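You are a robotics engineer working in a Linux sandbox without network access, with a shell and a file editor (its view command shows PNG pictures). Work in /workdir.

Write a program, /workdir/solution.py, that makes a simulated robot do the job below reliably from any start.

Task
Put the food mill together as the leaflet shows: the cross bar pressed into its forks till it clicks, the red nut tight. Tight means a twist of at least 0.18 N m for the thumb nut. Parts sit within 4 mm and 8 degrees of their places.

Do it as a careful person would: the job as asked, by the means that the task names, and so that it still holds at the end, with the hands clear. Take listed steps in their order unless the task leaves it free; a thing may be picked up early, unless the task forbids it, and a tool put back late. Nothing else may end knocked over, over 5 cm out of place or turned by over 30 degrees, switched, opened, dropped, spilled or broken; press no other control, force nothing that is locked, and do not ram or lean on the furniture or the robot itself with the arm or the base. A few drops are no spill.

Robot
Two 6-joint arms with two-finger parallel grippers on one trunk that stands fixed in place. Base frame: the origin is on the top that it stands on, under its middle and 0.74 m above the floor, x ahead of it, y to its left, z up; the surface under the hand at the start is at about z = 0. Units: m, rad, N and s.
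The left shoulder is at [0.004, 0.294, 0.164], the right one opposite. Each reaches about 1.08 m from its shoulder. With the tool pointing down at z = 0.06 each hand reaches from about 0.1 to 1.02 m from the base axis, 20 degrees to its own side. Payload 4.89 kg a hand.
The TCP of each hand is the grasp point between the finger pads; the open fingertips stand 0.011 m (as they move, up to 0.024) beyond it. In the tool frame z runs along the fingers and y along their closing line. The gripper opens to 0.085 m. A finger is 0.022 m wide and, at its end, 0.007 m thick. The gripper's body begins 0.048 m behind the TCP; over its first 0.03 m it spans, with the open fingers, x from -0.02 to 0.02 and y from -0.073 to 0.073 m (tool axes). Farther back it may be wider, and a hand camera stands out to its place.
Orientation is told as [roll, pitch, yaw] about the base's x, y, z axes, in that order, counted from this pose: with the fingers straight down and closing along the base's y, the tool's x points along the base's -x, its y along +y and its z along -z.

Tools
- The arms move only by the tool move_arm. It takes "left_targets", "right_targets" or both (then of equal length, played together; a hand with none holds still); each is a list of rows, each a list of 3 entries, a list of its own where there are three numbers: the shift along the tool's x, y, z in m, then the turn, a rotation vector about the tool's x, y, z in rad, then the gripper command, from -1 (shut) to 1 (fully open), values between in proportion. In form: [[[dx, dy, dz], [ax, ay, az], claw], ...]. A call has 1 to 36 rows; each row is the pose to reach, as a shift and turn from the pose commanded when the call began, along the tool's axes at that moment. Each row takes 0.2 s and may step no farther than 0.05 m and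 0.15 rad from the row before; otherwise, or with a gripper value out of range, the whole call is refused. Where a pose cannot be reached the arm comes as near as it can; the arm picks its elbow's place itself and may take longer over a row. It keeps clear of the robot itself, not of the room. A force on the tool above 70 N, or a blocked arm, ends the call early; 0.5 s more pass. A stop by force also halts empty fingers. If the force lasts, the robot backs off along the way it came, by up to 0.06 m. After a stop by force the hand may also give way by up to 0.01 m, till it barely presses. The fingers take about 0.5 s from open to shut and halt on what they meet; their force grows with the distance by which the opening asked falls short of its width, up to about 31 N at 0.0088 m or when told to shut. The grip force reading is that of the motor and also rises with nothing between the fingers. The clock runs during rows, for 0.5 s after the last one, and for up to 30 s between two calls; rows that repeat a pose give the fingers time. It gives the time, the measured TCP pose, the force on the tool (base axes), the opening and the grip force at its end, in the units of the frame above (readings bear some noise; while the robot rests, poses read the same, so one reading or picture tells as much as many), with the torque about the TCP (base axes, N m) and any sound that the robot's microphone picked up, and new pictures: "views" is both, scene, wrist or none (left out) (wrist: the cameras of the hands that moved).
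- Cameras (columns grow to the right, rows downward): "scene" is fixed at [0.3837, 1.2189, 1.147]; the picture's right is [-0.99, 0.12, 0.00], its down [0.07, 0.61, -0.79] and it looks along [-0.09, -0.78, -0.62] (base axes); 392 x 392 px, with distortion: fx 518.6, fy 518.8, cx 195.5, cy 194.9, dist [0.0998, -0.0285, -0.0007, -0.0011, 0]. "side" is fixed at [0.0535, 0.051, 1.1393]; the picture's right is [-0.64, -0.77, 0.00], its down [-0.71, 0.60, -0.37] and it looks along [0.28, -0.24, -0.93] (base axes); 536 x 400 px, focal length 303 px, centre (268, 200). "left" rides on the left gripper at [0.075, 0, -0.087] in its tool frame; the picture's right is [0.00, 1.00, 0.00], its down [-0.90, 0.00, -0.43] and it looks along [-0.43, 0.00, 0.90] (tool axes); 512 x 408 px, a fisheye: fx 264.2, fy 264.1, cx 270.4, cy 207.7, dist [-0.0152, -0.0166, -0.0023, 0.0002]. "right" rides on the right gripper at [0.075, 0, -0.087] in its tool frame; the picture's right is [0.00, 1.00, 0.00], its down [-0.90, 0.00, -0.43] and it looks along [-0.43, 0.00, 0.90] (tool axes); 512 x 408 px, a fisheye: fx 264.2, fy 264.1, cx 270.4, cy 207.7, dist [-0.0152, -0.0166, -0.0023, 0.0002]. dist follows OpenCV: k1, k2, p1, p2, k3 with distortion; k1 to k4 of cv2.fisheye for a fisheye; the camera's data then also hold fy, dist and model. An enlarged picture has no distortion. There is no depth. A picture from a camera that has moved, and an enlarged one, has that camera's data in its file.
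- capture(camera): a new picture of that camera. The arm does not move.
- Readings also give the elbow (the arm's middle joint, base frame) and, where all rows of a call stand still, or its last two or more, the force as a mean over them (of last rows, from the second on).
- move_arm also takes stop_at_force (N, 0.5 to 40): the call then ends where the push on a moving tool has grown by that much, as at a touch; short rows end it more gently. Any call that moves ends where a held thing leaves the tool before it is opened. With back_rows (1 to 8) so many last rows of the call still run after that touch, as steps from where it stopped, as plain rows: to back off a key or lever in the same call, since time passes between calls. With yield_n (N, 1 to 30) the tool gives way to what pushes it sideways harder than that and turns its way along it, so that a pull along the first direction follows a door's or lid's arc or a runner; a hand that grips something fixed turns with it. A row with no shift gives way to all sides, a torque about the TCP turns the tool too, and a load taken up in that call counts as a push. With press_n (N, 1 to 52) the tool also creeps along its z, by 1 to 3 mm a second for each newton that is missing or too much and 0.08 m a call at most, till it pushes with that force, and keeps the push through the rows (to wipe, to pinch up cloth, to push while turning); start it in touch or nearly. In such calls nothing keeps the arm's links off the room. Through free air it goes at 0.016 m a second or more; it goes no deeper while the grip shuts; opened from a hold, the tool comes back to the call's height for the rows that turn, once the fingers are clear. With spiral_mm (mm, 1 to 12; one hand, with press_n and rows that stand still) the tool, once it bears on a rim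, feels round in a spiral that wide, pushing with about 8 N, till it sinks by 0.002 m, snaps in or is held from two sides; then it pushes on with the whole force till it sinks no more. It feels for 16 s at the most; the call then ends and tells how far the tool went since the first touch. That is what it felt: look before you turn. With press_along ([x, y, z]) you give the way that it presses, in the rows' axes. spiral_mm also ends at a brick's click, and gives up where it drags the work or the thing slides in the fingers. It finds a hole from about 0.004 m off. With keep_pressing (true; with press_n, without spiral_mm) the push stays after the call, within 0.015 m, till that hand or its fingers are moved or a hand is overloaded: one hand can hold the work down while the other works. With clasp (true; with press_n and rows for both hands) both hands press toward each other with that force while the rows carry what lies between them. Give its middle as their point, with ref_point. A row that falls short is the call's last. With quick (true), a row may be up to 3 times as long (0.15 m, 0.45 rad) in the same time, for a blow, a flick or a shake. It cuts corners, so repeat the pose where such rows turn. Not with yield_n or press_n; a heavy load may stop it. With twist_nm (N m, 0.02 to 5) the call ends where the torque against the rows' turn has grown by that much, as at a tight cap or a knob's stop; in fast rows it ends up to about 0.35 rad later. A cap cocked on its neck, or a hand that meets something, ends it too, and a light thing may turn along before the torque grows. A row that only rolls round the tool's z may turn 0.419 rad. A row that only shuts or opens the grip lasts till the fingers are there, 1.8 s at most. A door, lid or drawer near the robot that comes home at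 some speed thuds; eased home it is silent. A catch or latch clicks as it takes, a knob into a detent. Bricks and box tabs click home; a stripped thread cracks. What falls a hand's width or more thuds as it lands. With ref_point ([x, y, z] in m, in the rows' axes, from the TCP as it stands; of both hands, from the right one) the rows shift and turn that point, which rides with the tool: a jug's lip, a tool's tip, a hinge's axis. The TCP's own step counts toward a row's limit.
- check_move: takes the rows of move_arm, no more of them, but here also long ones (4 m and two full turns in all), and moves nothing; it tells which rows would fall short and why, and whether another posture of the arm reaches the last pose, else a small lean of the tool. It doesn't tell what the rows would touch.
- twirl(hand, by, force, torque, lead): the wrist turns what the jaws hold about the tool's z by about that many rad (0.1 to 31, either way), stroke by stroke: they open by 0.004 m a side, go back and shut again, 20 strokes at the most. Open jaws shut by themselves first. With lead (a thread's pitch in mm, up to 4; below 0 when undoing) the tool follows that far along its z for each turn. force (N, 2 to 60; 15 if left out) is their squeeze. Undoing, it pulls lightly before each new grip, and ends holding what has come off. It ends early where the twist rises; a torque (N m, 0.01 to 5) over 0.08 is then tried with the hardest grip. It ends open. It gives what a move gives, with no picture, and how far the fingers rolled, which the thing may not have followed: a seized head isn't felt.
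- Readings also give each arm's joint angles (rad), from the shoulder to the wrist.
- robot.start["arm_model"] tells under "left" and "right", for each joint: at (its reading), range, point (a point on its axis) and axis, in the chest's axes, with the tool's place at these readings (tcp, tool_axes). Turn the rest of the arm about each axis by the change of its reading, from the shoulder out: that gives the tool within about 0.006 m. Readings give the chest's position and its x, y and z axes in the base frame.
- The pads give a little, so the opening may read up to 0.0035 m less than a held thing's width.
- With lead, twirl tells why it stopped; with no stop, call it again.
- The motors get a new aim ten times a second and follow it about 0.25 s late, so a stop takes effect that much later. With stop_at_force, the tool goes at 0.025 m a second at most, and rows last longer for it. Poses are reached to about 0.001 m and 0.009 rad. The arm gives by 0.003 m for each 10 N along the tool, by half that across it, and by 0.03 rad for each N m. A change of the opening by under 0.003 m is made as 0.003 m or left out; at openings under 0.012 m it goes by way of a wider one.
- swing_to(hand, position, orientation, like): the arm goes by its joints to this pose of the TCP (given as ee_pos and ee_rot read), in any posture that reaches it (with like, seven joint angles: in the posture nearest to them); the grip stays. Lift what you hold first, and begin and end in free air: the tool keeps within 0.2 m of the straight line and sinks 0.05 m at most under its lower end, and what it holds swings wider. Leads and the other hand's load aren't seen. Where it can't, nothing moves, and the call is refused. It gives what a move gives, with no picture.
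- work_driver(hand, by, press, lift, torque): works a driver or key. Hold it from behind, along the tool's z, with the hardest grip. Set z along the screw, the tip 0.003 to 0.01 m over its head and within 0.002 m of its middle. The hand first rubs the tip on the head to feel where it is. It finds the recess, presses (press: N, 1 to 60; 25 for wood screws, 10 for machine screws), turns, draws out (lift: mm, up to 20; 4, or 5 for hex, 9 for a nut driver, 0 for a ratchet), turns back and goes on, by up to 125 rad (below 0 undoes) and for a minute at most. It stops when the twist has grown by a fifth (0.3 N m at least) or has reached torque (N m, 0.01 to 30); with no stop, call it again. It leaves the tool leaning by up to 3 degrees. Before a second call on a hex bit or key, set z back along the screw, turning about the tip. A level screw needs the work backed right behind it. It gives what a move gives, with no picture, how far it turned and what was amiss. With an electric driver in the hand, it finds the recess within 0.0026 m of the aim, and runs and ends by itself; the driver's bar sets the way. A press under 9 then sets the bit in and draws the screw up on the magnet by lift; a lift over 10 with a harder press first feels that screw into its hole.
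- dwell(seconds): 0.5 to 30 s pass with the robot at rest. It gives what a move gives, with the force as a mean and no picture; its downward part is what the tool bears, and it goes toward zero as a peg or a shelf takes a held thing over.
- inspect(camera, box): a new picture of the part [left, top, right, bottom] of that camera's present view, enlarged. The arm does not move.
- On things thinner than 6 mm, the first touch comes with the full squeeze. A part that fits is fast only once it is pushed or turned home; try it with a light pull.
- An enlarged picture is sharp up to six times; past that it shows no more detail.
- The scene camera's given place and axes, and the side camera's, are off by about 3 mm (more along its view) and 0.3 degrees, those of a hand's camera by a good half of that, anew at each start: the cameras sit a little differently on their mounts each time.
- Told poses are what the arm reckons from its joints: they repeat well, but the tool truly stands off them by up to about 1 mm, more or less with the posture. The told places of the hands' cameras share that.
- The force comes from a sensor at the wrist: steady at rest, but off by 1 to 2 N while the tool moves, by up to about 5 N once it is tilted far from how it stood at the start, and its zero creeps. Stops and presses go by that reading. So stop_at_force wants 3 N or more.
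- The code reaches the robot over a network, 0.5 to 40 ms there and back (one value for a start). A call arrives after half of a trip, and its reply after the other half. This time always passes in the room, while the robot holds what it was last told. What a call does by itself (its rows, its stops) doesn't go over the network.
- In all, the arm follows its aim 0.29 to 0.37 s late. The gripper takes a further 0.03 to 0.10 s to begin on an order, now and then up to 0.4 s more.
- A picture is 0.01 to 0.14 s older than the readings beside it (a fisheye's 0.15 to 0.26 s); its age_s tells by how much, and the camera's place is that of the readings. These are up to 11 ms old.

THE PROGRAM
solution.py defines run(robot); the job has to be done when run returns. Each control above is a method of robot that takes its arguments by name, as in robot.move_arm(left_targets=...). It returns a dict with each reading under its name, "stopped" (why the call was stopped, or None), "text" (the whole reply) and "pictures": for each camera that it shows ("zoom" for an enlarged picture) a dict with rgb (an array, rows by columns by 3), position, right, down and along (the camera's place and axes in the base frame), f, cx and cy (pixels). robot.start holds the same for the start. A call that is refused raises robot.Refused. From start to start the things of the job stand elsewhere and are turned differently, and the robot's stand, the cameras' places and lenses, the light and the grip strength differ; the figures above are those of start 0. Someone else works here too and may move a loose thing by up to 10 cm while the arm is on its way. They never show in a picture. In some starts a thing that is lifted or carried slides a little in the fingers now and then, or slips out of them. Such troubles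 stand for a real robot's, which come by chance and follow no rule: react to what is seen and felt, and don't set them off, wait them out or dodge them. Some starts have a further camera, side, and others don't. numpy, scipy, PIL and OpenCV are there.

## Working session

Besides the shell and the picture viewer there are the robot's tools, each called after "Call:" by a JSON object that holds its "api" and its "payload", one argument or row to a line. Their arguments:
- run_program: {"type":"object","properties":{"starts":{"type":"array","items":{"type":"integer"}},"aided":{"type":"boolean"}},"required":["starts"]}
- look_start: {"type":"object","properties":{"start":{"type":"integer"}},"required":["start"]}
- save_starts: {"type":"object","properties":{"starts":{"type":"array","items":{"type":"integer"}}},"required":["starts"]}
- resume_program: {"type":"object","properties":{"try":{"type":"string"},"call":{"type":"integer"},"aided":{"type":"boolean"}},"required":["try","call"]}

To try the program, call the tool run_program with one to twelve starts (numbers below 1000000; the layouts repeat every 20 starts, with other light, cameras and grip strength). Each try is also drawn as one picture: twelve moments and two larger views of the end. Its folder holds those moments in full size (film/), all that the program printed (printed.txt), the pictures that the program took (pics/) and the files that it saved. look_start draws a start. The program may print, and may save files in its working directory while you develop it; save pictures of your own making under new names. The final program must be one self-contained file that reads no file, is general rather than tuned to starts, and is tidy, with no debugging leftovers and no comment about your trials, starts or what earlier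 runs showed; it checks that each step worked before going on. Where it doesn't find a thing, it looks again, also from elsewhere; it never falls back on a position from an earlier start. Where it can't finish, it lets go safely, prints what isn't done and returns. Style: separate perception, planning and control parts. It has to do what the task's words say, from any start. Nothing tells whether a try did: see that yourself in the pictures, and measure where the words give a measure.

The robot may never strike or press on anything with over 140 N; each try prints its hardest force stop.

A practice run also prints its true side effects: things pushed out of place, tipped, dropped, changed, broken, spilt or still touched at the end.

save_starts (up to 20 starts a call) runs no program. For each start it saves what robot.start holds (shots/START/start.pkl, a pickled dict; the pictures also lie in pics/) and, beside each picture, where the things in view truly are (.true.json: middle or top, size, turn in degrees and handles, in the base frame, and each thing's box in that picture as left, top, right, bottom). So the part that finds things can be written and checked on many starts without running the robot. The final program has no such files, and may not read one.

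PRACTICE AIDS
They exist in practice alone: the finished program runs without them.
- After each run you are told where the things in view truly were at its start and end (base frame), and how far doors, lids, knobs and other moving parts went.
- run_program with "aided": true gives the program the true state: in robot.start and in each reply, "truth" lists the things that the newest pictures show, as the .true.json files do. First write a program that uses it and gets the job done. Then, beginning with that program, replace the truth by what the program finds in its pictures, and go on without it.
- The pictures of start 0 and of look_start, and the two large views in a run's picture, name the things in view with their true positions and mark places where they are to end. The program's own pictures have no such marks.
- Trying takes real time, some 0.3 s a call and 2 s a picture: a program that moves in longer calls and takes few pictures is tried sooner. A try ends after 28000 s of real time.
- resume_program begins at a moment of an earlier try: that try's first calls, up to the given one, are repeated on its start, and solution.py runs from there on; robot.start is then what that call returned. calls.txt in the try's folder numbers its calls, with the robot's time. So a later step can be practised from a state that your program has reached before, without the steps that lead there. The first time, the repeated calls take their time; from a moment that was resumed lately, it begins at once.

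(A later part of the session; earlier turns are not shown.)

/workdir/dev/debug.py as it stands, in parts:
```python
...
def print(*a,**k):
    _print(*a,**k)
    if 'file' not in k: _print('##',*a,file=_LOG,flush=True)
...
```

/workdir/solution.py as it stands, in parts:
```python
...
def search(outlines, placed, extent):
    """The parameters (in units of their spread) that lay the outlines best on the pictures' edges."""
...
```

```bash
cd /workdir && grep -n -B14 -A8 "fell short" runs/046_start20/log.txt | cut -c1-260 | tail -50; grep -h "INBOWL" runs/046_*/log.txt | cut -c1-150
```

```text
546-  plan nut right move rest [ 0.  -0.1] tilt 56 grip [12.5 -3.4 25.7] 1.0s
547-> grasp nut right
548-c256 t657 move r n3  p=[362.7 -66.4 238.1] F=[ 1.7 -0.1 -1. ] open=40.0 
549-c257 t662 move r n22  p=[ 262.5 -475.    85.2] F=[4.7 0.9 1.6] open=39.6 
550-c258 t664 move r n3  p=[ 246.2 -479.4   70.4] F=[4.6 0.2 1.4] open=39.6 
551-  fit291 nut v[88, 89] sup 0.96 p=[ 170.3 -457.4    0.4] r=[-0.   0.  -3.8] | d p=[1.1 1.3 0.4] r=[-0.   0.  -3.9]
552-c261 t665 move r n3  p=[ 245.4 -482.8   70.3] F=[5.2 0.8 1.7] open=39.6 
553-c262 t668 move r n8 {'stop_at_force': 5} p=[ 210.4 -471.6   45.4] F=[5.1 0.  1.3] open=39.6 
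554-  fit292 nut v[90, 91] sup 0.95 p=[ 170.2 -456.8    0.5] r=[-0.   0.  -3.9] | d p=[-0.1  0.6  0.5] r=[-0.  0. -0.]
555-c265 t670 move r n3  p=[ 210.7 -470.7   45.3] F=[5.  0.  1.1] open=39.6 
556-c266 t673 move r n9 {'stop_at_force': 5} p=[ 181.9 -460.8   26.7] F=[5.4 0.3 2. ] open=39.6 
557-c267 t674 move r n3  p=[ 181.9 -460.8   26.8] F=[5.9 0.3 2.2] open=26.6 
558-c268 t675 move r n3  p=[ 181.9 -460.7   41.6] F=[ 4.8 -0.3  1.1] open=26.6 right hand out of reach, approached as far as the arm can: row 1 (row 1: the arm would meet the robot's body; short by 0.01 m and 0.0 rad)
559-c269 t676 move r n3  p=[ 181.6 -460.5   45.2] F=[4.6 0.3 0.9] open=26.6 right hand out of reach, approached as far as the arm can: row 1 (row 1: the arm would meet the robot's body; short by 0.006 m and 0.0 rad)
560:## Trying again: the right arm didn't get through: it fell short.
561-> recover nut
562-> free_hands
563-> set_down
564-c270 t682 move r n13  p=[ 469.7 -591.    60.1] F=[-2.9  2.6 -0.1] open=26.6 
565-  fit293 nut v[92, 93] sup 0.93 p=[ 460.4 -599.3   33.8] r=[ 0.1  0.4 59.9] | d p=[-0.9  0.6 -0.2] r=[-0.3 -0.   0.1]
566-  fit294 nut v[92, 93] sup 0.93 p=[ 460.4 -599.3   33.9] r=[ 0.2  0.4 59.8] | d p=[-0.9  0.6 -0.3] r=[-0.5 -0.   0.1]
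567-c273 t684 move r n3  p=[ 468.6 -591.8   41.2] F=[-2.8  1.9 -0.1] open=26.6 
568-c274 t686 move r n10 {'stop_at_force': 4} p=[ 469.9 -591.3   26.8] F=[-2.7  2.1  0.9] open=26.6 stopped in row 10 (right hand): the force on the tool changed by as much as was asked; the commanded pose now lies on the row's line, as far along as the tool g
  INBOWL1 disc True p=[353.1 -77.6  52.6] r=[ -12.4  -13.5 -165.5] lean 13 72s
  INBOWL2 paddle True p=[358.  -71.8  65. ] r=[  6.5 -50.1 120.6] lean 41 55s
  INBOWL3 bar True p=[362.1 -27.4 120.8] r=[  1.2  -4.4 -21.4] lean 5 31s
  INBOWL1 paddle True p=[405.3   6.7  46.5] r=[-0.3  3.3  6.3] lean 3 71s
  INBOWL2 bar True p=[398.   29.6 102.4] r=[-47.7  82.9 -59.7] lean 90 50s
  INBOWL3 bar True p=[397.6  29.5 102.6] r=[-48.8  83.7 -58.9] lean 91 34s
  INBOWL1 paddle True p=[218.5 123.3  65.8] r=[ 43.4   3.6 -54.7] lean 42 58s
  INBOWL2 bar True p=[241.9 135.3 115.9] r=[-1.6 -2.  87.7] lean 2 50s
  INBOWL1 paddle True p=[400.8 124.9  63.7] r=[-21.3  43.5 145.1] lean 36 51s
  INBOWL1 paddle True p=[412.8 -32.3  67.4] r=[ 37.8 -22.7 -90.1] lean 39 83s
  INBOWL2 bar True p=[440.4 -41.4 117.5] r=[   3.1   -6.8 -121.5] lean 6 54s
  INBOWL1 paddle True p=[301.3 110.2  50.9] r=[ -6.3 -17.  124. ] lean 15 75s
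```

```bash
cd /workdir && cp -r src /tmp/src_backup_9 && sh dev/build.sh final && awk 'length>120' solution.py; python dev/unused.py; grep -n -i "harness\|pickle\|open(" solution.py; cat src/b1_robot.py src/d1_room.py
```

```text
2149 solution.py
def run


# =============================================================================
# Models of the robot and the things
# =============================================================================

SHOULDER = np.array([0.06, 0.42, 0.164])
UPPER_ARM, FOREARM, WRIST_LINK, HAND_LENGTH = 0.425, 0.392, 0.1, 0.242
UPPER_OFFSET, FORE_OFFSET, WRIST_OFFSET = 0.138, 0.007, 0.134
JOINT_RANGE = np.array([[-2.9, 2.9], [-1.6, 1.9], [0.3, 2.75], [-1.1, 4.7], [0.3, 2.84], [-3.0, 3.0]])
MAST = [(0 * Z, 0.07 * Z, 0.047), (0.097 * Z - 0.1 * X, 0.097 * Z + 0.055 * X, 0.035),
        (0.1 * Z, 1.1 * Z - 0.17 * X, 0.02)]
FLANGES = [(SHOULDER * (1, sign, 0), SHOULDER * (1, sign, 0.2), 0.085) for sign in SIDES.values()]
MIRROR = {"left": np.eye(4), "right": np.diag([1.0, -1, 1, 1])}
FULLY_OPEN, CAMERA_PLACE = 0.085, np.array([0.075, 0, -0.088])


def solve_joints(side, T, slack=0.0):
    """Joint angles (elbow up) that put the TCP at T, or None."""
    T = MIRROR[side] @ T @ MIRROR[side]
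    tool_x, tool_z = T[:3, 0], T[:3, 2]
    wrist = T[:3, 3] - HAND_LENGTH * tool_z - SHOULDER
    distance = np.hypot(wrist[0], wrist[1])
    if distance < WRIST_OFFSET + 0.02:
        return None
    pan = wrap(-np.arctan2(wrist[1], wrist[0]) - np.arcsin(WRIST_OFFSET / distance))
    ahead, inward = np.array([np.cos(pan), -np.sin(pan), 0]), np.array([-np.sin(pan), -np.cos(pan), 0])
    pitch = np.arctan2(tool_z @ ahead, tool_z[2]) % (2 * np.pi) - np.pi / 2
    link = np.sin(pitch) * ahead + np.cos(pitch) * Z
    goal = wrist - WRIST_LINK * link
    out, up = goal @ ahead, goal[2]
    cosine = (out ** 2 + up ** 2 - UPPER_ARM ** 2 - FOREARM ** 2) / (2 * UPPER_ARM * FOREARM)
    if abs(cosine) > 1:
        return None
    elbow = np.arccos(cosine)
    lift = np.arctan2(out, up) - np.arctan2(FOREARM * np.sin(elbow), UPPER_ARM + FOREARM * cosine)
    q = np.array([pan, lift, elbow, lift + elbow - pitch + np.pi / 2, np.arccos(np.clip(tool_z @ inward, -1, 1)),
                  np.arctan2(tool_x @ np.cross(tool_z, link), -tool_x @ link)])
    return q if np.all(q >= JOINT_RANGE[:, 0] - slack) and np.all(q <= JOINT_RANGE[:, 1] + slack) else None


def skeleton(side, q):
    """For rows of joint angles: the TCP poses and the links as (start, end, radius)."""
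    pan, lift, elbow, bend, swing, roll = np.atleast_2d(q).T[:, :, None]
    ahead, inward = np.cos(pan) * X - np.sin(pan) * Y, -np.sin(pan) * X - np.cos(pan) * Y

    def pointing(angle):
        return np.sin(angle) * ahead + np.cos(angle) * Z

    base = SHOULDER + 0 * ahead
    knee = base + UPPER_ARM * pointing(lift)
    cuff = knee + FOREARM * pointing(lift + elbow) + FORE_OFFSET * inward
    pitch = lift + elbow - bend + np.pi / 2
    link = pointing(pitch)
    hinge = cuff + (WRIST_OFFSET - FORE_OFFSET) * inward
    wrist = hinge + WRIST_LINK * link
    tool_z = np.sin(swing) * pointing(pitch + np.pi / 2) + np.cos(swing) * inward
    tool_x = -link * np.cos(roll) + np.sin(roll) * np.cross(tool_z, link)
    T = np.tile(np.eye(4), (len(base), 1, 1))
    T[:, :3] = np.stack([tool_x, np.cross(tool_z, tool_x), tool_z, wrist + HAND_LENGTH * tool_z], -1)
    links = [(base - 0.1 * Z, base + 0.02 * Z, 0.06),
             (base + 0.04 * inward, base + 0.158 * inward, 0.06),
             (base + UPPER_OFFSET * inward, knee + UPPER_OFFSET * inward, 0.05),
             (knee + 0.02 * inward, knee + 0.15 * inward, 0.058),
             (knee + FORE_OFFSET * inward, cuff, 0.04),
             (cuff - 0.02 * inward, hinge, 0.04),
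             (hinge - 0.015 * link, wrist + 0.01 * link, 0.04),
             (wrist - 0.02 * tool_z, wrist + 0.14 * tool_z, 0.042)]
    flip = np.diag(MIRROR[side])[:3]
    return MIRROR[side] @ T @ MIRROR[side], [(a * flip, b * flip, r) for a, b, r in links]


def tip_reach(opening):
    """How far the fingertips stand beyond the TCP."""
    return np.sqrt(0.057 ** 2 - (opening / 2 - 0.006) ** 2) - 0.033


@functools.lru_cache(None)
def hand_shape(opening_mm):
    """The gripper in the tool frame, as it blocks the hand camera's view."""
    opening = opening_mm / 1000
    inner, tip, knuckle = opening / 2, tip_reach(opening), -0.06 - 0.3 * opening
    pad = corners((-0.0118, 0.0118), (inner - 0.0002, inner + 0.0078), (tip - 0.04, tip + 0.001))
    back = corners((-0.01, 0.01), (inner + 0.004, inner + 0.014), (tip - 0.04, tip - 0.004))
    links = np.vstack([corners((-0.015, 0.015), (inner + 0.001, inner + 0.02), [tip - 0.036]),
                       corners((-0.021, 0.021), (inner, inner + 0.034), [tip - 0.045]),
                       corners((-0.021, 0.021), [0.004], [-0.07]),
                       corners((-0.021, 0.021), [0.064 + 0.1 * opening], (knuckle + 0.006, knuckle - 0.01))])
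    palm = corners((-0.021, 0.021), (-0.03, 0.03), (-0.1, -0.055))
    return Shape(plain=[palm] + [p * (1, s, 1) for p in (pad, back, links) for s in (1, -1)])


def hand_spheres(opening):
    """The gripper in the tool frame as rows of x, y, z and radius."""
    inner, tip, knuckle = opening / 2, tip_reach(opening), -0.064 - 0.22 * opening
    finger = [(x, inner + 0.004, tip - 0.0045, 0.0045) for x in (-0.007, 0, 0.007)]
    finger += [(x, inner + 0.0065, tip - z, 0.007) for x in (-0.005, 0.005) for z in (0.012, 0.021, 0.03)]
    finger += [(0, inner + 0.008, tip - 0.046, 0.015), (0, inner + 0.021, tip - 0.054, 0.016),
               (0, inner / 2 + 0.037, (tip - 0.054 + knuckle) / 2, 0.02), (0, 0.05 + 0.06 * opening, knuckle, 0.021)]
    body = [(0, 0, -0.075, 0.03), (-0.042, 0, -0.099, 0.028), (0.08, 0, -0.097, 0.023), (0.052, 0, -0.112, 0.012)]
    return np.vstack([body, finger, np.array(finger) * (1, -1, 1, 1)])


# =============================================================================
# Planning
# =============================================================================

SELF_MARGIN, FREE_MARGIN = 0.038, 0.03
ROW_SHIFT, ROW_TURN = 0.035, 0.11


def other(side):
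    return "right" if side == "left" else "left"


def arm_links(side, joints, opening):
    """One posture's capsules (start, end, radius): the links from the base out, then the hand."""
    T, links = skeleton(side, joints)
    reach = opening / 2 + 0.007
    hand = [((-0.04, 0, -0.099), (0.075, 0, -0.097), 0.028), ((0, -0.054, -0.075), (0, 0.054, -0.075), 0.024)]
    hand += [((0, s * (reach + 0.012), -0.04), (0, s * reach, tip_reach(opening) - 0.01), 0.016) for s in (1, -1)]
    return [(a[0], b[0], r) for a, b, r in links] + [(apply(T[0], a), apply(T[0], b), r) for a, b, r in hand]


def capsule_gaps(spheres, capsules):
    """For each posture, the least gap between its spheres (x, y, z, radius) and the capsules."""
    columns = [np.broadcast_arrays(*column) for column in zip(*capsules)]
    start, end, radius = np.stack(columns[0], -2), np.stack(columns[1], -2), np.stack(columns[2], -1)
    axis = (end - start)[..., None, :, :]
    offset = spheres[:, :, None, :3] - start[..., None, :, :]
    offset -= axis * ((offset * axis).sum(-1) / (axis * axis).sum(-1)).clip(0, 1)[..., None]
    return (np.sqrt((offset * offset).sum(-1)) - radius - spheres[:, :, None, 3]).min((1, 2))


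@dataclass
class Room:
    """What an arm has to keep clear of."""
    things: dict
    walls: np.ndarray
    joints: dict
    openings: dict

    def without(self, *names):
        return replace(self, things={name: T for name, T in self.things.items() if name not in names})

    def posed(self, side, joints, opening):
        return replace(self, joints=self.joints | {side: joints}, openings=self.openings | {side: opening})

    def shapes(self):
        return [(SHAPES[name], T) for name, T in self.things.items()]

    def links(self, side):
        """The capsules of the robot that may block this hand's camera."""
        own, others = (arm_links(s, self.joints[s], self.openings[s]) for s in (side, other(side)))
        return own[:6] + others + MAST + FLANGES

    def thing_gaps(self, spheres):
        flat = spheres.reshape(-1, 4)
        gaps = (flat[:, :3] @ self.walls[:, :3].T + self.walls[:, 3]).min(1, initial=1.0) - flat[:, 3]
        for shape, T in self.shapes():
            local = apply(inverse(T), flat[:, :3])
            near = np.linalg.norm(local - shape.centre, axis=1) < shape.radius + flat[:, 3] + 2 * FREE_MARGIN
            gaps[near] = np.minimum(gaps[near], shape.gap(local[near]) - flat[near, 3])
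        return gaps.reshape(spheres.shape[:2]).min(1)

    def gaps(self, side, joints, opening, load=None):
        """For each posture three gaps: to the robot (beyond its margin), to things and walls, to the table."""
        T, links = skeleton(side, joints)

        def riding(balls):
            centres = balls[:, :3] @ np.swapaxes(T[:, :3, :3], 1, 2) + T[:, None, :3, 3]
            return np.dstack([centres, np.broadcast_to(balls[:, 3], centres.shape[:2])])

        def beads(a, b, radius):
            count = 2 + int(np.linalg.norm(b[0] - a[0]) / 0.045)
            return np.dstack([np.linspace(a, b, count, axis=1), np.full((len(a), count), radius)])

        hand = np.hstack([riding(hand_spheres(opening))] + [beads(*link) for link in links[6:]])
        whole = np.hstack([hand] + [beads(*link) for link in links[2:6]])
        rest = MAST + arm_links(other(side), self.joints[other(side)], self.openings[other(side)])
        robot = np.minimum(capsule_gaps(hand, links[:3]), capsule_gaps(whole, rest)) - SELF_MARGIN
        things = np.ones(len(T))
        if load is not None:
            carried = riding(np.c_[load, np.zeros(len(load))])
            things = np.minimum(capsule_gaps(carried, links[:5]), capsule_gaps(carried, rest))
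            hand, whole = np.hstack([hand, carried]), np.hstack([whole, carried])
        return np.c_[robot, np.minimum(things, self.thing_gaps(whole)), (hand[..., 2] - hand[..., 3]).min(1)]

    def least_gaps(self, side, poses, opening, load=None):
        """The least gaps along the straight ways between the poses; negative where the arm can't go."""
        steps = poses[:1] + [T for A, B in zip(poses, poses[1:]) for T in between(A, B, 0.025, 0.2)]
        joints = [solve_joints(side, T) for T in steps]
        if any(q is None for q in joints) or np.abs(np.diff(joints, axis=0)).max(initial=0) > 0.8:
            return -np.ones(3)
        return self.gaps(side, np.array(joints), opening, load).min(0)

    def route(self, side, goal, load=None):
        """Tool poses on a free way to the goal, with as much room as can be had; none if there is no way.

        An empty hand keeps high. A load stays low where it can, so that it wouldn't fall far.
        """
        opening, ends = self.openings[side], [self.joints[side], solve_joints(side, goal)]
        if ends[1] is None or self.gaps(side, ends[1], opening)[0, 0] < -0.005:
            return []
        end_poses = skeleton(side, ends)[0]
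        end_gaps = self.gaps(side, np.array(ends), opening, load) - 0.001

        def clear(joints, margin):
            height = 0.16 if load is None and margin == FREE_MARGIN else FREE_MARGIN
            away = np.linalg.norm(skeleton(side, joints)[0][:, None, :3, 3] - end_poses[:, :3, 3], axis=2)
            eased = (end_gaps + away[..., None] * (0.02, 5 * margin, 3 * height)).min(1)
            return (self.gaps(side, joints, opening, load) >= np.minimum((0.001, margin, height), eased)).all(1)

        def free(a, b, margin):
            joints = np.linspace(a, b, 3 + int(np.abs(b - a) @ (30, 30, 25, 12, 12, 6)))
            return all(clear(joints[k::3], margin).all() for k in (1, 0, 2))

        for margin, count in ((FREE_MARGIN, 15), (0.02, 40), (0.012, 60), (0.005, 80)):
            stations = way_stations(side, ends, count)
            stations = np.vstack([ends, stations[clear(stations, margin)]])
            tolls = 1 + 40 * (load is not None) * np.maximum(self.gaps(side, stations, opening, load)[:, 2] - 0.04, 0)
            stops = shortest_way(stations, tolls, functools.partial(free, margin=margin))
            if stops is not None:
                return [T for a, b in zip(stops, stops[1:]) for T in joint_line(side, a, b)]
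        return []


def way_stations(side, end_joints, count):
    """Postures to go by: over, behind and about both ends, between them, and spread over the table."""
    random = np.random.default_rng(count)
    line = skeleton(side, np.linspace(*end_joints, 9))[0]
    ends = line[[0, -1]]
    poses = [rise(up) @ T @ rise(-back) for T, up, back in itertools.product(ends, (0, 0.05, 0.12, 0.22), (0, 0.08))
             if up or back]
    poses += [rise(ends[:, 2, 3].min() + up - T[2, 3]) @ T for T in line[1:-1] for up in (0.012, 0.05, 0.1, 0.16)]
    for T, size in itertools.product(ends, np.linspace(0.2, 1, count)):
        shift, spin = random.uniform((-0.16, -0.16, 0), (0.16, 0.16, 0.25)), random.normal(0, (0.15, 0.15, 0.6))
        poses.append(pose(size * shift) @ T @ pose(rotvec=size ** 2 * spin))
    for _ in range(count):
        poses.append(tool_pose(random.uniform((0.15, -0.6, 0.25), (0.5, 0.6, 0.45)), random.uniform(-2.5, 2.5)))
    return np.array([q for q in (solve_joints(side, T) for T in poses) if q is not None])


def shortest_way(postures, tolls, free, tries=600):
    """The cheapest chain of free moves from the first posture to the second, checking moves only as needed."""
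    lengths = np.linalg.norm((postures[:, None] - postures) * (1, 1, 1, 0.4, 0.4, 0.15), axis=2) + 0.02
    lengths *= tolls[:, None] + tolls
    checked = set()
    for _ in range(tries):
        before = dijkstra(lengths, indices=0, return_predecessors=True)[1]
        if before[1] < 0:
            break
        chain = [1]
        while chain[0]:
            chain.insert(0, before[chain[0]])
        for a, b in zip(chain, chain[1:]):
            if (a, b) not in checked and not free(postures[a], postures[b]):
                lengths[a, b] = lengths[b, a] = np.inf
                break
            checked.add((a, b))
        else:
            return postures[chain]
    return None


def joint_line(side, a, b):
    """Tool poses, each one row apart, on the straight way between two postures."""
    poses = skeleton(side, np.linspace(a, b, 40))[0]
    longest = max(max(distance(A, B) / ROW_SHIFT, angle_between(A, B) / ROW_TURN) for A, B in zip(poses, poses[1:]))
    return list(skeleton(side, np.linspace(a, b, 2 + int(39 * longest))[1:])[0])
```

Call:
{"api": "run_program", "payload": {
  "starts": [110,111,112,113,114,115,116,117,118,119,120,121],
  "aided": false
}}

```text
start 110: the program ran to its end; ended at 662 s after 206 calls; force stops 0; side effects: none; picture: runs/047_start110/film.png
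truly, at the start (base frame, m): food mill bowl middle [0.403, -0.084, 0.064], turned 138.0 degrees; sieve disc middle [0.27, -0.439, 0.014], turned -115.0 degrees; paddle middle [0.455, -0.518, 0.056], turned -107.0 degrees; mill crank middle [0.465, 0.174, 0.02], turned -84.0 degrees; cross bar middle [0.261, 0.199, 0.005], turned -4.0 degrees; thumb nut middle [0.385, -0.335, 0.008], turned -4.0 degrees; paddle stand middle [0.485, -0.35, 0.016], turned -90.0 degrees; leaflet middle [0.708, -0.134, 0.133], turned -89.0 degrees
truly, at the end (base frame, m): food mill bowl middle [0.403, -0.084, 0.064], turned 138.0 degrees; sieve disc middle [0.434, -0.051, 0.058], turned -140.0 degrees; paddle middle [0.432, -0.052, 0.103], turned 108.0 degrees; mill crank middle [0.399, -0.067, 0.149], turned 114.0 degrees; cross bar middle [0.432, -0.051, 0.121], turned -42.0 degrees; thumb nut middle [0.431, -0.052, 0.154], turned 159.0 degrees; paddle stand middle [0.485, -0.35, 0.016], turned -90.0 degrees; leaflet middle [0.708, -0.134, 0.133], turned -89.0 degrees
Done: find the parts.
Done: fit the disc.
Done: fit the paddle.
Trying again: the bar has moved.
Trying again: the bar needs another grip.
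Done: fit the bar.
Done: click the bar home.
Done: fit the crank.
Done: fit the nut.
Done: tighten the nut.

start 111: the program ran to its end; ended at 546 s after 187 calls; force stops 0; side effects: none; picture: runs/047_start111/film.png
truly, at the start (base frame, m): food mill bowl middle [0.418, 0.163, 0.064], turned -12.0 degrees; sieve disc middle [0.251, -0.245, 0.014], turned 8.0 degrees; paddle middle [0.458, -0.25, 0.056], turned -15.0 degrees; mill crank middle [0.24, 0.381, 0.02], turned 107.0 degrees; cross bar middle [0.167, 0.086, 0.005], turned -134.0 degrees; thumb nut middle [0.365, -0.057, 0.008], turned -83.0 degrees; leaflet middle [0.692, 0.133, 0.133], turned -86.0 degrees; paddle stand middle [0.435, -0.152, 0.016], turned -103.0 degrees
truly, at the end (base frame, m): food mill bowl middle [0.418, 0.163, 0.064], turned -12.0 degrees; sieve disc middle [0.408, 0.119, 0.058], turned 55.0 degrees; paddle middle [0.409, 0.12, 0.103], turned -21.0 degrees; mill crank middle [0.418, 0.155, 0.149], turned -15.0 degrees; cross bar middle [0.409, 0.12, 0.121], turned -12.0 degrees; thumb nut middle [0.409, 0.122, 0.154], turned -123.0 degrees; leaflet middle [0.692, 0.133, 0.133], turned -86.0 degrees; paddle stand middle [0.435, -0.152, 0.016], turned -103.0 degrees
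Done: find the parts.
Done: fit the disc.
Done: fit the paddle.
Done: fit the bar.
Done: click the bar home.
Done: fit the crank.
Done: fit the nut.
Done: tighten the nut.

start 112: the program ran to its end; ended at 822 s after 273 calls; force stops 0; side effects: none; picture: runs/047_start112/film.png
truly, at the start (base frame, m): food mill bowl middle [0.425, 0.18, 0.064], turned -168.0 degrees; sieve disc middle [0.246, -0.094, 0.014], turned -75.0 degrees; paddle middle [0.356, -0.27, 0.056], turned 49.0 degrees; mill crank middle [0.233, 0.371, 0.02], turned -33.0 degrees; cross bar middle [0.185, 0.147, 0.005], turned -105.0 degrees; thumb nut middle [0.525, -0.26, 0.008], turned 133.0 degrees; paddle stand middle [0.485, -0.1, 0.016], turned -90.0 degrees; leaflet middle [0.688, 0.089, 0.133], turned -87.0 degrees
truly, at the end (base frame, m): food mill bowl middle [0.426, 0.181, 0.064], turned -168.0 degrees; sieve disc middle [0.416, 0.225, 0.058], turned -5.0 degrees; paddle middle [0.416, 0.223, 0.103], turned 12.0 degrees; mill crank middle [0.427, 0.189, 0.149], turned -163.0 degrees; cross bar middle [0.416, 0.224, 0.121], turned -168.0 degrees; thumb nut middle [0.417, 0.222, 0.154], turned 59.0 degrees; leaflet middle [0.688, 0.089, 0.133], turned -87.0 degrees; paddle stand middle [0.485, -0.1, 0.016], turned -90.0 degrees
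Done: find the parts.
Done: fit the disc.
Done: fit the paddle.
Trying again: something slipped out of the right hand.
Done: fit the bar.
Done: click the bar home.
Trying again: something slipped out of the right hand.
Done: fit the crank.
Done: fit the nut.
Done: tighten the nut.

start 113: the program ran to its end; ended at 666 s after 228 calls; force stops 0; side effects: none; picture: runs/047_start113/film.png
truly, at the start (base frame, m): food mill bowl middle [0.428, 0.001, 0.064], turned -12.0 degrees; sieve disc middle [0.285, -0.335, 0.014], turned -65.0 degrees; paddle middle [0.496, -0.389, 0.056], turned -42.0 degrees; mill crank middle [0.581, 0.278, 0.02], turned -10.0 degrees; cross bar middle [0.166, 0.167, 0.005], turned -148.0 degrees; thumb nut middle [0.237, -0.114, 0.008], turned 89.0 degrees; leaflet middle [0.695, -0.056, 0.133], turned -91.0 degrees; paddle stand middle [0.485, -0.25, 0.016], turned -90.0 degrees
truly, at the end (base frame, m): food mill bowl middle [0.428, 0.001, 0.064], turned -12.0 degrees; sieve disc middle [0.417, -0.041, 0.058], turned -66.0 degrees; paddle middle [0.417, -0.041, 0.103], turned 69.0 degrees; mill crank middle [0.427, -0.006, 0.15], turned -15.0 degrees; cross bar middle [0.418, -0.042, 0.121], turned 168.0 degrees; thumb nut middle [0.418, -0.04, 0.154], turned 118.0 degrees; paddle stand middle [0.485, -0.25, 0.016], turned -90.0 degrees; leaflet middle [0.695, -0.056, 0.133], turned -91.0 degrees
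Done: find the parts.
Trying again: the disc has moved.
Done: fit the disc.
Done: fit the paddle.
Trying again: something slipped out of the right hand.
Done: fit the bar.
Done: click the bar home.
Done: fit the crank.
Done: fit the nut.
Done: tighten the nut.

start 114: the program ran to its end; ended at 671 s after 246 calls; force stops 0; side effects: none; picture: runs/047_start114/film.png
truly, at the start (base frame, m): food mill bowl middle [0.31, 0.013, 0.064], turned -13.0 degrees; sieve disc middle [0.239, -0.311, 0.014], turned -148.0 degrees; paddle middle [0.421, -0.24, 0.07], turned 0.0 degrees; mill crank middle [0.457, 0.309, 0.02], turned 102.0 degrees; cross bar middle [0.097, 0.267, 0.005], turned 28.0 degrees; thumb nut middle [0.411, -0.443, 0.008], turned -154.0 degrees; leaflet middle [0.599, -0.055, 0.133], turned -90.0 degrees; paddle stand middle [0.397, -0.23, 0.016], turned -68.0 degrees
truly, at the end (base frame, m): food mill bowl middle [0.31, 0.013, 0.064], turned -13.0 degrees; sieve disc middle [0.298, -0.031, 0.058], turned -88.0 degrees; paddle middle [0.299, -0.029, 0.103], turned -19.0 degrees; mill crank middle [0.308, 0.006, 0.149], turned -13.0 degrees; cross bar middle [0.3, -0.03, 0.121], turned -13.0 degrees; thumb nut middle [0.3, -0.028, 0.154], turned 149.0 degrees; paddle stand middle [0.397, -0.23, 0.016], turned -68.0 degrees; leaflet middle [0.599, -0.055, 0.133], turned -90.0 degrees
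Done: find the parts.
Done: fit the disc.
Done: fit the paddle.
Trying again: something slipped out of the right hand.
Done: fit the bar.
Done: click the bar home.
Done: fit the crank.
Trying again: something slipped out of the right hand.
Done: fit the nut.
Done: tighten the nut.

start 115: the program ran to its end; ended at 702 s after 227 calls; force stops 0; side effects: none; picture: runs/047_start115/film.png
truly, at the start (base frame, m): food mill bowl middle [0.346, -0.118, 0.064], turned -6.0 degrees; sieve disc middle [0.097, -0.281, 0.014], turned 175.0 degrees; paddle middle [0.391, -0.471, 0.056], turned -48.0 degrees; mill crank middle [0.125, 0.084, 0.02], turned -171.0 degrees; cross bar middle [0.134, 0.222, 0.005], turned -15.0 degrees; thumb nut middle [0.262, -0.386, 0.008], turned 130.0 degrees; leaflet middle [0.602, -0.178, 0.133], turned -93.0 degrees
truly, at the end (base frame, m): food mill bowl middle [0.346, -0.118, 0.064], turned -6.0 degrees; sieve disc middle [0.34, -0.162, 0.058], turned -128.0 degrees; paddle middle [0.34, -0.161, 0.103], turned -156.0 degrees; mill crank middle [0.322, -0.131, 0.15], turned 30.0 degrees; cross bar middle [0.341, -0.162, 0.121], turned -6.0 degrees; thumb nut middle [0.34, -0.161, 0.154], turned -111.0 degrees; leaflet middle [0.602, -0.178, 0.133], turned -93.0 degrees; paddle stand middle [0.392, -0.37, 0.016], turned -93.0 degrees
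Done: find the parts.
Done: fit the disc.
Done: fit the paddle.
Done: fit the bar.
Done: click the bar home.
Done: fit the crank.
Done: fit the nut.
Done: tighten the nut.

start 116: the program ran to its end; ended at 629 s after 209 calls; force stops 0; side effects: none; picture: runs/047_start116/film.png
truly, at the start (base frame, m): food mill bowl middle [0.376, -0.077, 0.064], turned 2.0 degrees; sieve disc middle [0.216, -0.369, 0.014], turned -169.0 degrees; paddle middle [0.467, -0.431, 0.056], turned -83.0 degrees; mill crank middle [0.365, 0.157, 0.02], turned 142.0 degrees; cross bar middle [0.107, -0.014, 0.005], turned -109.0 degrees; thumb nut middle [0.338, -0.44, 0.008], turned -3.0 degrees; leaflet middle [0.724, -0.19, 0.133], turned -90.0 degrees
truly, at the end (base frame, m): food mill bowl middle [0.377, -0.079, 0.064], turned 3.0 degrees; sieve disc middle [0.38, -0.121, 0.058], turned -164.0 degrees; paddle middle [0.38, -0.122, 0.103], turned 32.0 degrees; mill crank middle [0.403, -0.152, 0.149], turned -142.0 degrees; cross bar middle [0.38, -0.122, 0.121], turned -177.0 degrees; thumb nut middle [0.382, -0.124, 0.154], turned 91.0 degrees; paddle stand middle [0.485, -0.3, 0.016], turned -90.0 degrees; leaflet middle [0.724, -0.19, 0.133], turned -90.0 degrees
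Done: find the parts.
Done: fit the disc.
Trying again: the paddle has moved.
Done: fit the paddle.
Done: fit the bar.
Done: click the bar home.
Done: fit the crank.
Done: fit the nut.
Done: tighten the nut.

start 117: the program ran to its end; ended at 592 s after 191 calls; force stops 0; side effects: none; picture: runs/047_start117/film.png
truly, at the start (base frame, m): food mill bowl middle [0.432, -0.14, 0.064], turned 1.0 degrees; sieve disc middle [0.196, -0.35, 0.014], turned 103.0 degrees; paddle middle [0.555, -0.503, 0.056], turned 111.0 degrees; mill crank middle [0.094, -0.162, 0.02], turned 134.0 degrees; cross bar middle [0.316, 0.209, 0.005], turned 117.0 degrees; thumb nut middle [0.439, -0.566, 0.008], turned -154.0 degrees; leaflet middle [0.688, -0.075, 0.133], turned -93.0 degrees
truly, at the end (base frame, m): food mill bowl middle [0.431, -0.141, 0.064], turned 0.0 degrees; sieve disc middle [0.431, -0.185, 0.058], turned 150.0 degrees; paddle middle [0.432, -0.186, 0.103], turned -148.0 degrees; mill crank middle [0.454, -0.215, 0.149], turned -142.0 degrees; cross bar middle [0.431, -0.185, 0.121], turned 0.0 degrees; thumb nut middle [0.433, -0.187, 0.154], turned -31.0 degrees; paddle stand middle [0.531, -0.394, 0.016], turned -97.0 degrees; leaflet middle [0.688, -0.075, 0.133], turned -93.0 degrees
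Done: find the parts.
Trying again: the disc has moved.
Done: fit the disc.
Done: fit the paddle.
Done: fit the bar.
Done: click the bar home.
Done: fit the crank.
Done: fit the nut.
Done: tighten the nut.

start 118: the program ran to its end; ended at 706 s after 251 calls; force stops 0; side effects: none; picture: runs/047_start118/film.png
truly, at the start (base frame, m): food mill bowl middle [0.251, 0.094, 0.064], turned 89.0 degrees; sieve disc middle [0.091, -0.153, 0.014], turned 125.0 degrees; paddle middle [0.457, -0.197, 0.056], turned 176.0 degrees; mill crank middle [0.236, 0.348, 0.02], turned -158.0 degrees; cross bar middle [0.278, 0.235, 0.005], turned 0.0 degrees; thumb nut middle [0.235, -0.131, 0.008], turned -31.0 degrees; paddle stand middle [0.407, -0.134, 0.016], turned -75.0 degrees; leaflet middle [0.585, 0.161, 0.133], turned -80.0 degrees
truly, at the end (base frame, m): food mill bowl middle [0.251, 0.094, 0.064], turned 89.0 degrees; sieve disc middle [0.294, 0.095, 0.058], turned -90.0 degrees; paddle middle [0.295, 0.094, 0.103], turned -120.0 degrees; mill crank middle [0.328, 0.079, 0.149], turned -115.0 degrees; cross bar middle [0.295, 0.094, 0.121], turned -91.0 degrees; thumb nut middle [0.297, 0.094, 0.154], turned 25.0 degrees; leaflet middle [0.585, 0.161, 0.133], turned -80.0 degrees; paddle stand middle [0.407, -0.134, 0.016], turned -75.0 degrees
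Done: find the parts.
Done: fit the disc.
Done: fit the paddle.
Trying again: the fingers met something on the way to the bar.
Trying again: the bar has moved.
Done: fit the bar.
Done: click the bar home.
Done: fit the crank.
Done: fit the nut.
Done: tighten the nut.

start 119: the program ran to its end; ended at 662 s after 220 calls; force stops 0; side effects: none; picture: runs/047_start119/film.png
truly, at the start (base frame, m): food mill bowl middle [0.399, -0.078, 0.064], turned -5.0 degrees; sieve disc middle [0.327, -0.412, 0.014], turned -151.0 degrees; paddle middle [0.562, -0.394, 0.058], turned 102.0 degrees; mill crank middle [0.193, -0.08, 0.02], turned 80.0 degrees; cross bar middle [0.307, 0.217, 0.005], turned 102.0 degrees; thumb nut middle [0.492, -0.52, 0.008], turned 54.0 degrees; leaflet middle [0.667, -0.1, 0.133], turned -88.0 degrees; paddle stand middle [0.483, -0.342, 0.016], turned -85.0 degrees
truly, at the end (base frame, m): food mill bowl middle [0.399, -0.082, 0.064], turned -5.0 degrees; sieve disc middle [0.395, -0.125, 0.058], turned -62.0 degrees; paddle middle [0.396, -0.126, 0.103], turned -59.0 degrees; mill crank middle [0.417, -0.156, 0.149], turned -144.0 degrees; cross bar middle [0.395, -0.126, 0.121], turned -5.0 degrees; thumb nut middle [0.397, -0.128, 0.154], turned 161.0 degrees; paddle stand middle [0.482, -0.342, 0.016], turned -85.0 degrees; leaflet middle [0.667, -0.1, 0.133], turned -88.0 degrees
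Done: find the parts.
Done: fit the disc.
Done: fit the paddle.
Done: fit the bar.
Done: click the bar home.
Trying again: something slipped out of the left hand.
Done: fit the crank.
Done: fit the nut.
Done: tighten the nut.

start 120: the program ran to its end; ended at 601 s after 207 calls; force stops 0; side effects: none; picture: runs/047_start120/film.png
truly, at the start (base frame, m): food mill bowl middle [0.364, -0.022, 0.064], turned -3.0 degrees; sieve disc middle [0.112, -0.265, 0.014], turned -116.0 degrees; paddle middle [0.359, -0.376, 0.056], turned 4.0 degrees; mill crank middle [0.349, 0.205, 0.02], turned -127.0 degrees; cross bar middle [0.172, 0.007, 0.005], turned 89.0 degrees; thumb nut middle [0.172, -0.458, 0.008], turned -19.0 degrees; leaflet middle [0.628, -0.069, 0.133], turned -100.0 degrees
truly, at the end (base frame, m): food mill bowl middle [0.364, -0.022, 0.064], turned -3.0 degrees; sieve disc middle [0.361, -0.068, 0.058], turned -64.0 degrees; paddle middle [0.361, -0.066, 0.103], turned 159.0 degrees; mill crank middle [0.371, -0.031, 0.149], turned -16.0 degrees; cross bar middle [0.362, -0.066, 0.121], turned -3.0 degrees; thumb nut middle [0.361, -0.064, 0.154], turned 163.0 degrees; paddle stand middle [0.369, -0.252, 0.016], turned -114.0 degrees; leaflet middle [0.628, -0.069, 0.133], turned -100.0 degrees
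Done: find the parts.
Trying again: the disc has moved.
Done: fit the disc.
Done: fit the paddle.
Done: fit the bar.
Done: click the bar home.
Done: fit the crank.
Done: fit the nut.
Done: tighten the nut.

start 121: the program ran to its end; ended at 693 s after 225 calls; force stops 0; side effects: none; picture: runs/047_start121/film.png
truly, at the start (base frame, m): food mill bowl middle [0.397, 0.16, 0.064], turned 3.0 degrees; sieve disc middle [0.258, -0.101, 0.014], turned -100.0 degrees; paddle middle [0.331, -0.266, 0.056], turned 23.0 degrees; mill crank middle [0.406, 0.417, 0.02], turned -3.0 degrees; cross bar middle [0.202, 0.234, 0.005], turned -73.0 degrees; thumb nut middle [0.203, 0.087, 0.008], turned 47.0 degrees; leaflet middle [0.656, 0.236, 0.133], turned -98.0 degrees; paddle stand middle [0.485, -0.1, 0.016], turned -90.0 degrees
truly, at the end (base frame, m): food mill bowl middle [0.398, 0.157, 0.064], turned -1.0 degrees; sieve disc middle [0.395, 0.112, 0.058], turned -66.0 degrees; paddle middle [0.396, 0.112, 0.103], turned 99.0 degrees; mill crank middle [0.386, 0.147, 0.15], turned 15.0 degrees; cross bar middle [0.397, 0.113, 0.121], turned 179.0 degrees; thumb nut middle [0.396, 0.113, 0.154], turned 34.0 degrees; leaflet middle [0.656, 0.236, 0.133], turned -98.0 degrees; paddle stand middle [0.485, -0.1, 0.016], turned -90.0 degrees
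Done: find the parts.
Trying again: something slipped out of the left hand.
Done: fit the disc.
Done: fit the paddle.
Done: fit the bar.
Done: click the bar home.
Done: fit the crank.
Done: fit the nut.
Done: tighten the nut.
```

```bash
cd /workdir && ls runs/047_start110 && tail -22 runs/047_start110/calls.txt | cut -c1-330; cat dev/offs.py | head -40; cat src/[a-f]*.py | cmp - solution.py && echo "solution.py == final build"
```

```text
calls.txt
film
film.png
pics
printed.txt
solution.py
185 422.2 s move_arm
186 427.4 s move_arm
187 428.9 s move_arm
188 433.2 s move_arm
189 438.4 s move_arm
190 440.8 s move_arm
191 440.8 s capture
192 440.8 s inspect
193 443.0 s move_arm
194 445.9 s move_arm
195 508.0 s twirl
196 571.9 s twirl
197 640.9 s twirl
198 642.2 s move_arm
199 643.9 s move_arm
200 645.5 s move_arm
201 645.5 s capture
202 647.2 s capture
203 647.3 s inspect
204 651.8 s move_arm
205 657.1 s move_arm
206 662.0 s move_arm
import numpy as np
# start, bowl x y yaw, disc, paddle, crank x y yaw, bar, nut   (mm, degrees)
D=[(73,428,1,-12,417,-42,418,-41,421,-5,-5,418,-42,418,-40),
(74,310,13,-13,299,-30,299,-29,307,6,-13,300,-30,299,-28),
(76,376,-78,2,378,-120,379,-122,402,-150,-139,378,-122,379,-123),
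(77,433,-140,1,433,-183,434,-185,458,-212,-138,433,-184,435,-186),
(79,398,-79,-5,395,-124,394,-123,373,-92,33,394,-123,392,-121),
(80,364,-23,-3,361,-67,362,-66,365,-30,-5,362,-67,362,-65),
(81,398,158,3,398,115,399,114,406,78,-170,400,114,400,112),
(82,302,-134,-92,257,-131,258,-131,289,-150,-122,258,-132,259,-132),
(83,336,84,-13,326,40,326,42,322,78,5,326,41,325,44),
(84,424,41,-11,415,-1,416,-2,440,-31,-141,416,-2,418,-4),
(92,425,182,-168,416,225,416,224,429,191,-159,416,225,416,223)]
np.set_printoptions(precision=1,suppress=True)
for r in D:
    a=np.radians(r[3]); R=np.array([[np.cos(a),np.sin(a)],[-np.sin(a),np.cos(a)]])
    loc=lambda p:R@(np.array(p)-r[1:3])
    bar=loc(r[11:13]); c=np.radians(r[10]); out=np.array([-np.sin(c),np.cos(c)])
    print(r[0],'bar in bowl frame',bar,'| rel. bar: disc',loc(r[4:6])-bar,'nut',loc(r[13:15])-bar,'nut along crank %.1f'%((np.array(r[13:15])-r[11:13])@out))
solution.py == final build
```

View /workdir/runs/047_start118/film.png

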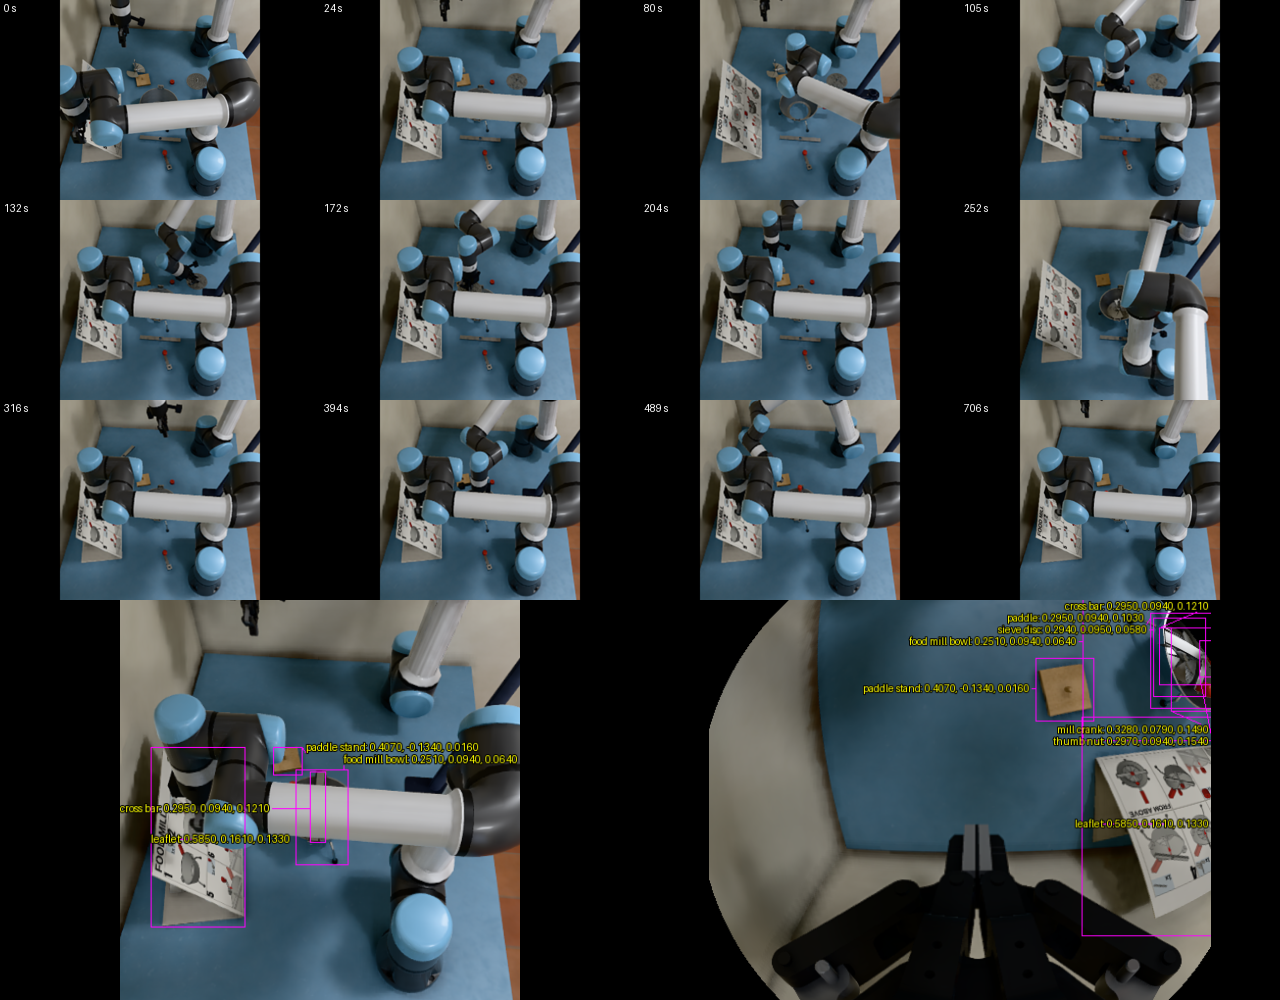

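```bash
cd /workdir && cat > dev/t43.py <<'EOF'
import numpy as np, glob, cv2, re
# start, bowl x y yaw, disc, paddle, crank x y yaw, bar x y yaw, nut   (mm, degrees)
D=[(110,403,-84,138,434,-51,432,-52,399,-67,114,432,-51,-42,431,-52),
(111,418,163,-12,408,119,409,120,418,155,-15,409,120,-12,409,122),
(112,426,181,-168,416,225,416,223,427,189,-163,416,224,-168,417,222),
(113,428,1,-12,417,-41,417,-41,427,-6,-15,418,-42,168,418,-40),
(114,310,13,-13,298,-31,299,-29,308,6,-13,300,-30,-13,300,-28),
(115,346,-118,-6,340,-162,340,-161,322,-131,30,341,-162,-6,340,-161),
(116,377,-79,3,380,-121,380,-122,403,-152,-142,380,-122,-177,382,-124),
(117,431,-141,0,431,-185,432,-186,454,-215,-142,431,-185,0,433,-187),
(118,251,94,89,294,95,295,94,328,79,-115,295,94,-91,297,94),
(119,399,-82,-5,395,-125,396,-126,417,-156,-144,395,-126,-5,397,-128),
(120,364,-22,-3,361,-68,361,-66,371,-31,-16,362,-66,-3,361,-64),
(121,398,157,-1,395,112,396,112,386,147,15,397,113,179,396,113)]
y=lambda a:np.array([-np.sin(np.radians(a)),np.cos(np.radians(a))])
tiles=[]
for r in D:
    axis=np.array(r[1:3])-44*y(r[3]); off=lambda p:np.linalg.norm(np.array(p)-axis)
    t=open(f'runs/047_start{r[0]}/printed.txt').read()
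    print(r[0],'mm off axis: disc %.1f paddle %.1f bar %.1f crank %.1f nut %.1f'%(off(r[4:6]),off(r[6:8]),off(r[11:13]),off(np.array(r[8:10])-36*y(r[10])),off(r[14:16])),'bar turn',(r[13]-r[3]+90)%180-90,'slips',t.count('slipped'))
    f=[p for p in sorted(glob.glob(f'runs/047_start{r[0]}/pics/*.png')) if re.search('_(left|right)',p)][-1]
    im=cv2.resize(cv2.imread(f),(384,306)); cv2.putText(im,str(r[0]),(5,22),0,0.8,(0,255,255),2); tiles.append(im)
cv2.imwrite('pics/m.png',np.vstack([np.hstack(tiles[k:k+4]) for k in range(0,12,4)]))
EOF
python dev/t43.py; echo; echo "twist and click readings in the logged runs (same code):"; grep -h "rose to the torque" runs/04[46]_start*/log.txt | sed 's/.*open=[0-9.]* //' | cut -c1-260 | head -6; for d in runs/04[46]_start*; do echo -n "$(grep -c 'heard:.*snap' $d/log.txt) "; done; echo; cmp runs/047_start121/solution.py solution.py && echo same
```

```text
110 mm off axis: disc 1.6 paddle 0.8 bar 0.5 crank 1.2 nut 1.6 bar turn 0 slips 0
111 mm off axis: disc 1.3 paddle 0.2 bar 0.2 crank 0.3 nut 2.0 bar turn 0 slips 0
112 mm off axis: disc 1.3 paddle 1.3 bar 0.9 crank 0.7 nut 2.0 bar turn 0 slips 2
113 mm off axis: disc 2.1 paddle 2.1 bar 0.9 crank 1.7 nut 2.2 bar turn 0 slips 1
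114 mm off axis: disc 2.4 paddle 1.4 bar 0.2 crank 0.8 nut 1.9 bar turn 0 slips 2
115 mm off axis: disc 1.4 paddle 1.6 bar 0.5 crank 1.5 nut 1.6 bar turn 0 slips 0
116 mm off axis: disc 2.1 paddle 1.2 bar 1.2 crank 1.7 nut 2.9 bar turn 0 slips 0
117 mm off axis: disc 0.0 paddle 1.4 bar 0.0 crank 1.8 nut 2.8 bar turn 0 slips 0
118 mm off axis: disc 2.0 paddle 0.8 bar 0.8 crank 1.1 nut 2.1 bar turn 0 slips 0
119 mm off axis: disc 0.8 paddle 0.9 bar 0.2 crank 1.2 nut 2.8 bar turn 0 slips 1
120 mm off axis: disc 2.2 paddle 0.7 bar 0.3 crank 0.7 nut 2.1 bar turn 0 slips 0
121 mm off axis: disc 2.4 paddle 1.6 bar 0.2 crank 2.1 nut 1.2 bar turn 0 slips 1

twist and click readings in the logged runs (same code):
fingers rolled: 8.657 | strokes: 6 | stopped: the twist at the wrist rose to the torque asked for
fingers rolled: 0.105 | strokes: 2 | stopped: the twist at the wrist rose to the torque asked for
fingers rolled: 9.215 | strokes: 6 | stopped: the twist at the wrist rose to the torque asked for
fingers rolled: 6.737 | strokes: 7 | stopped: the twist at the wrist rose to the torque asked for
fingers rolled: 7.103 | strokes: 5 | stopped: the twist at the wrist rose to the torque asked for
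head pan, tilt: [-0.052, 1.107] | fingers rolled: 8.063 | strokes: 7 | stopped: the twist at the wrist rose to the torque asked for
1 1 1 1 1 1 1 1 1 1 1 1 1 1 1 1 
same
```

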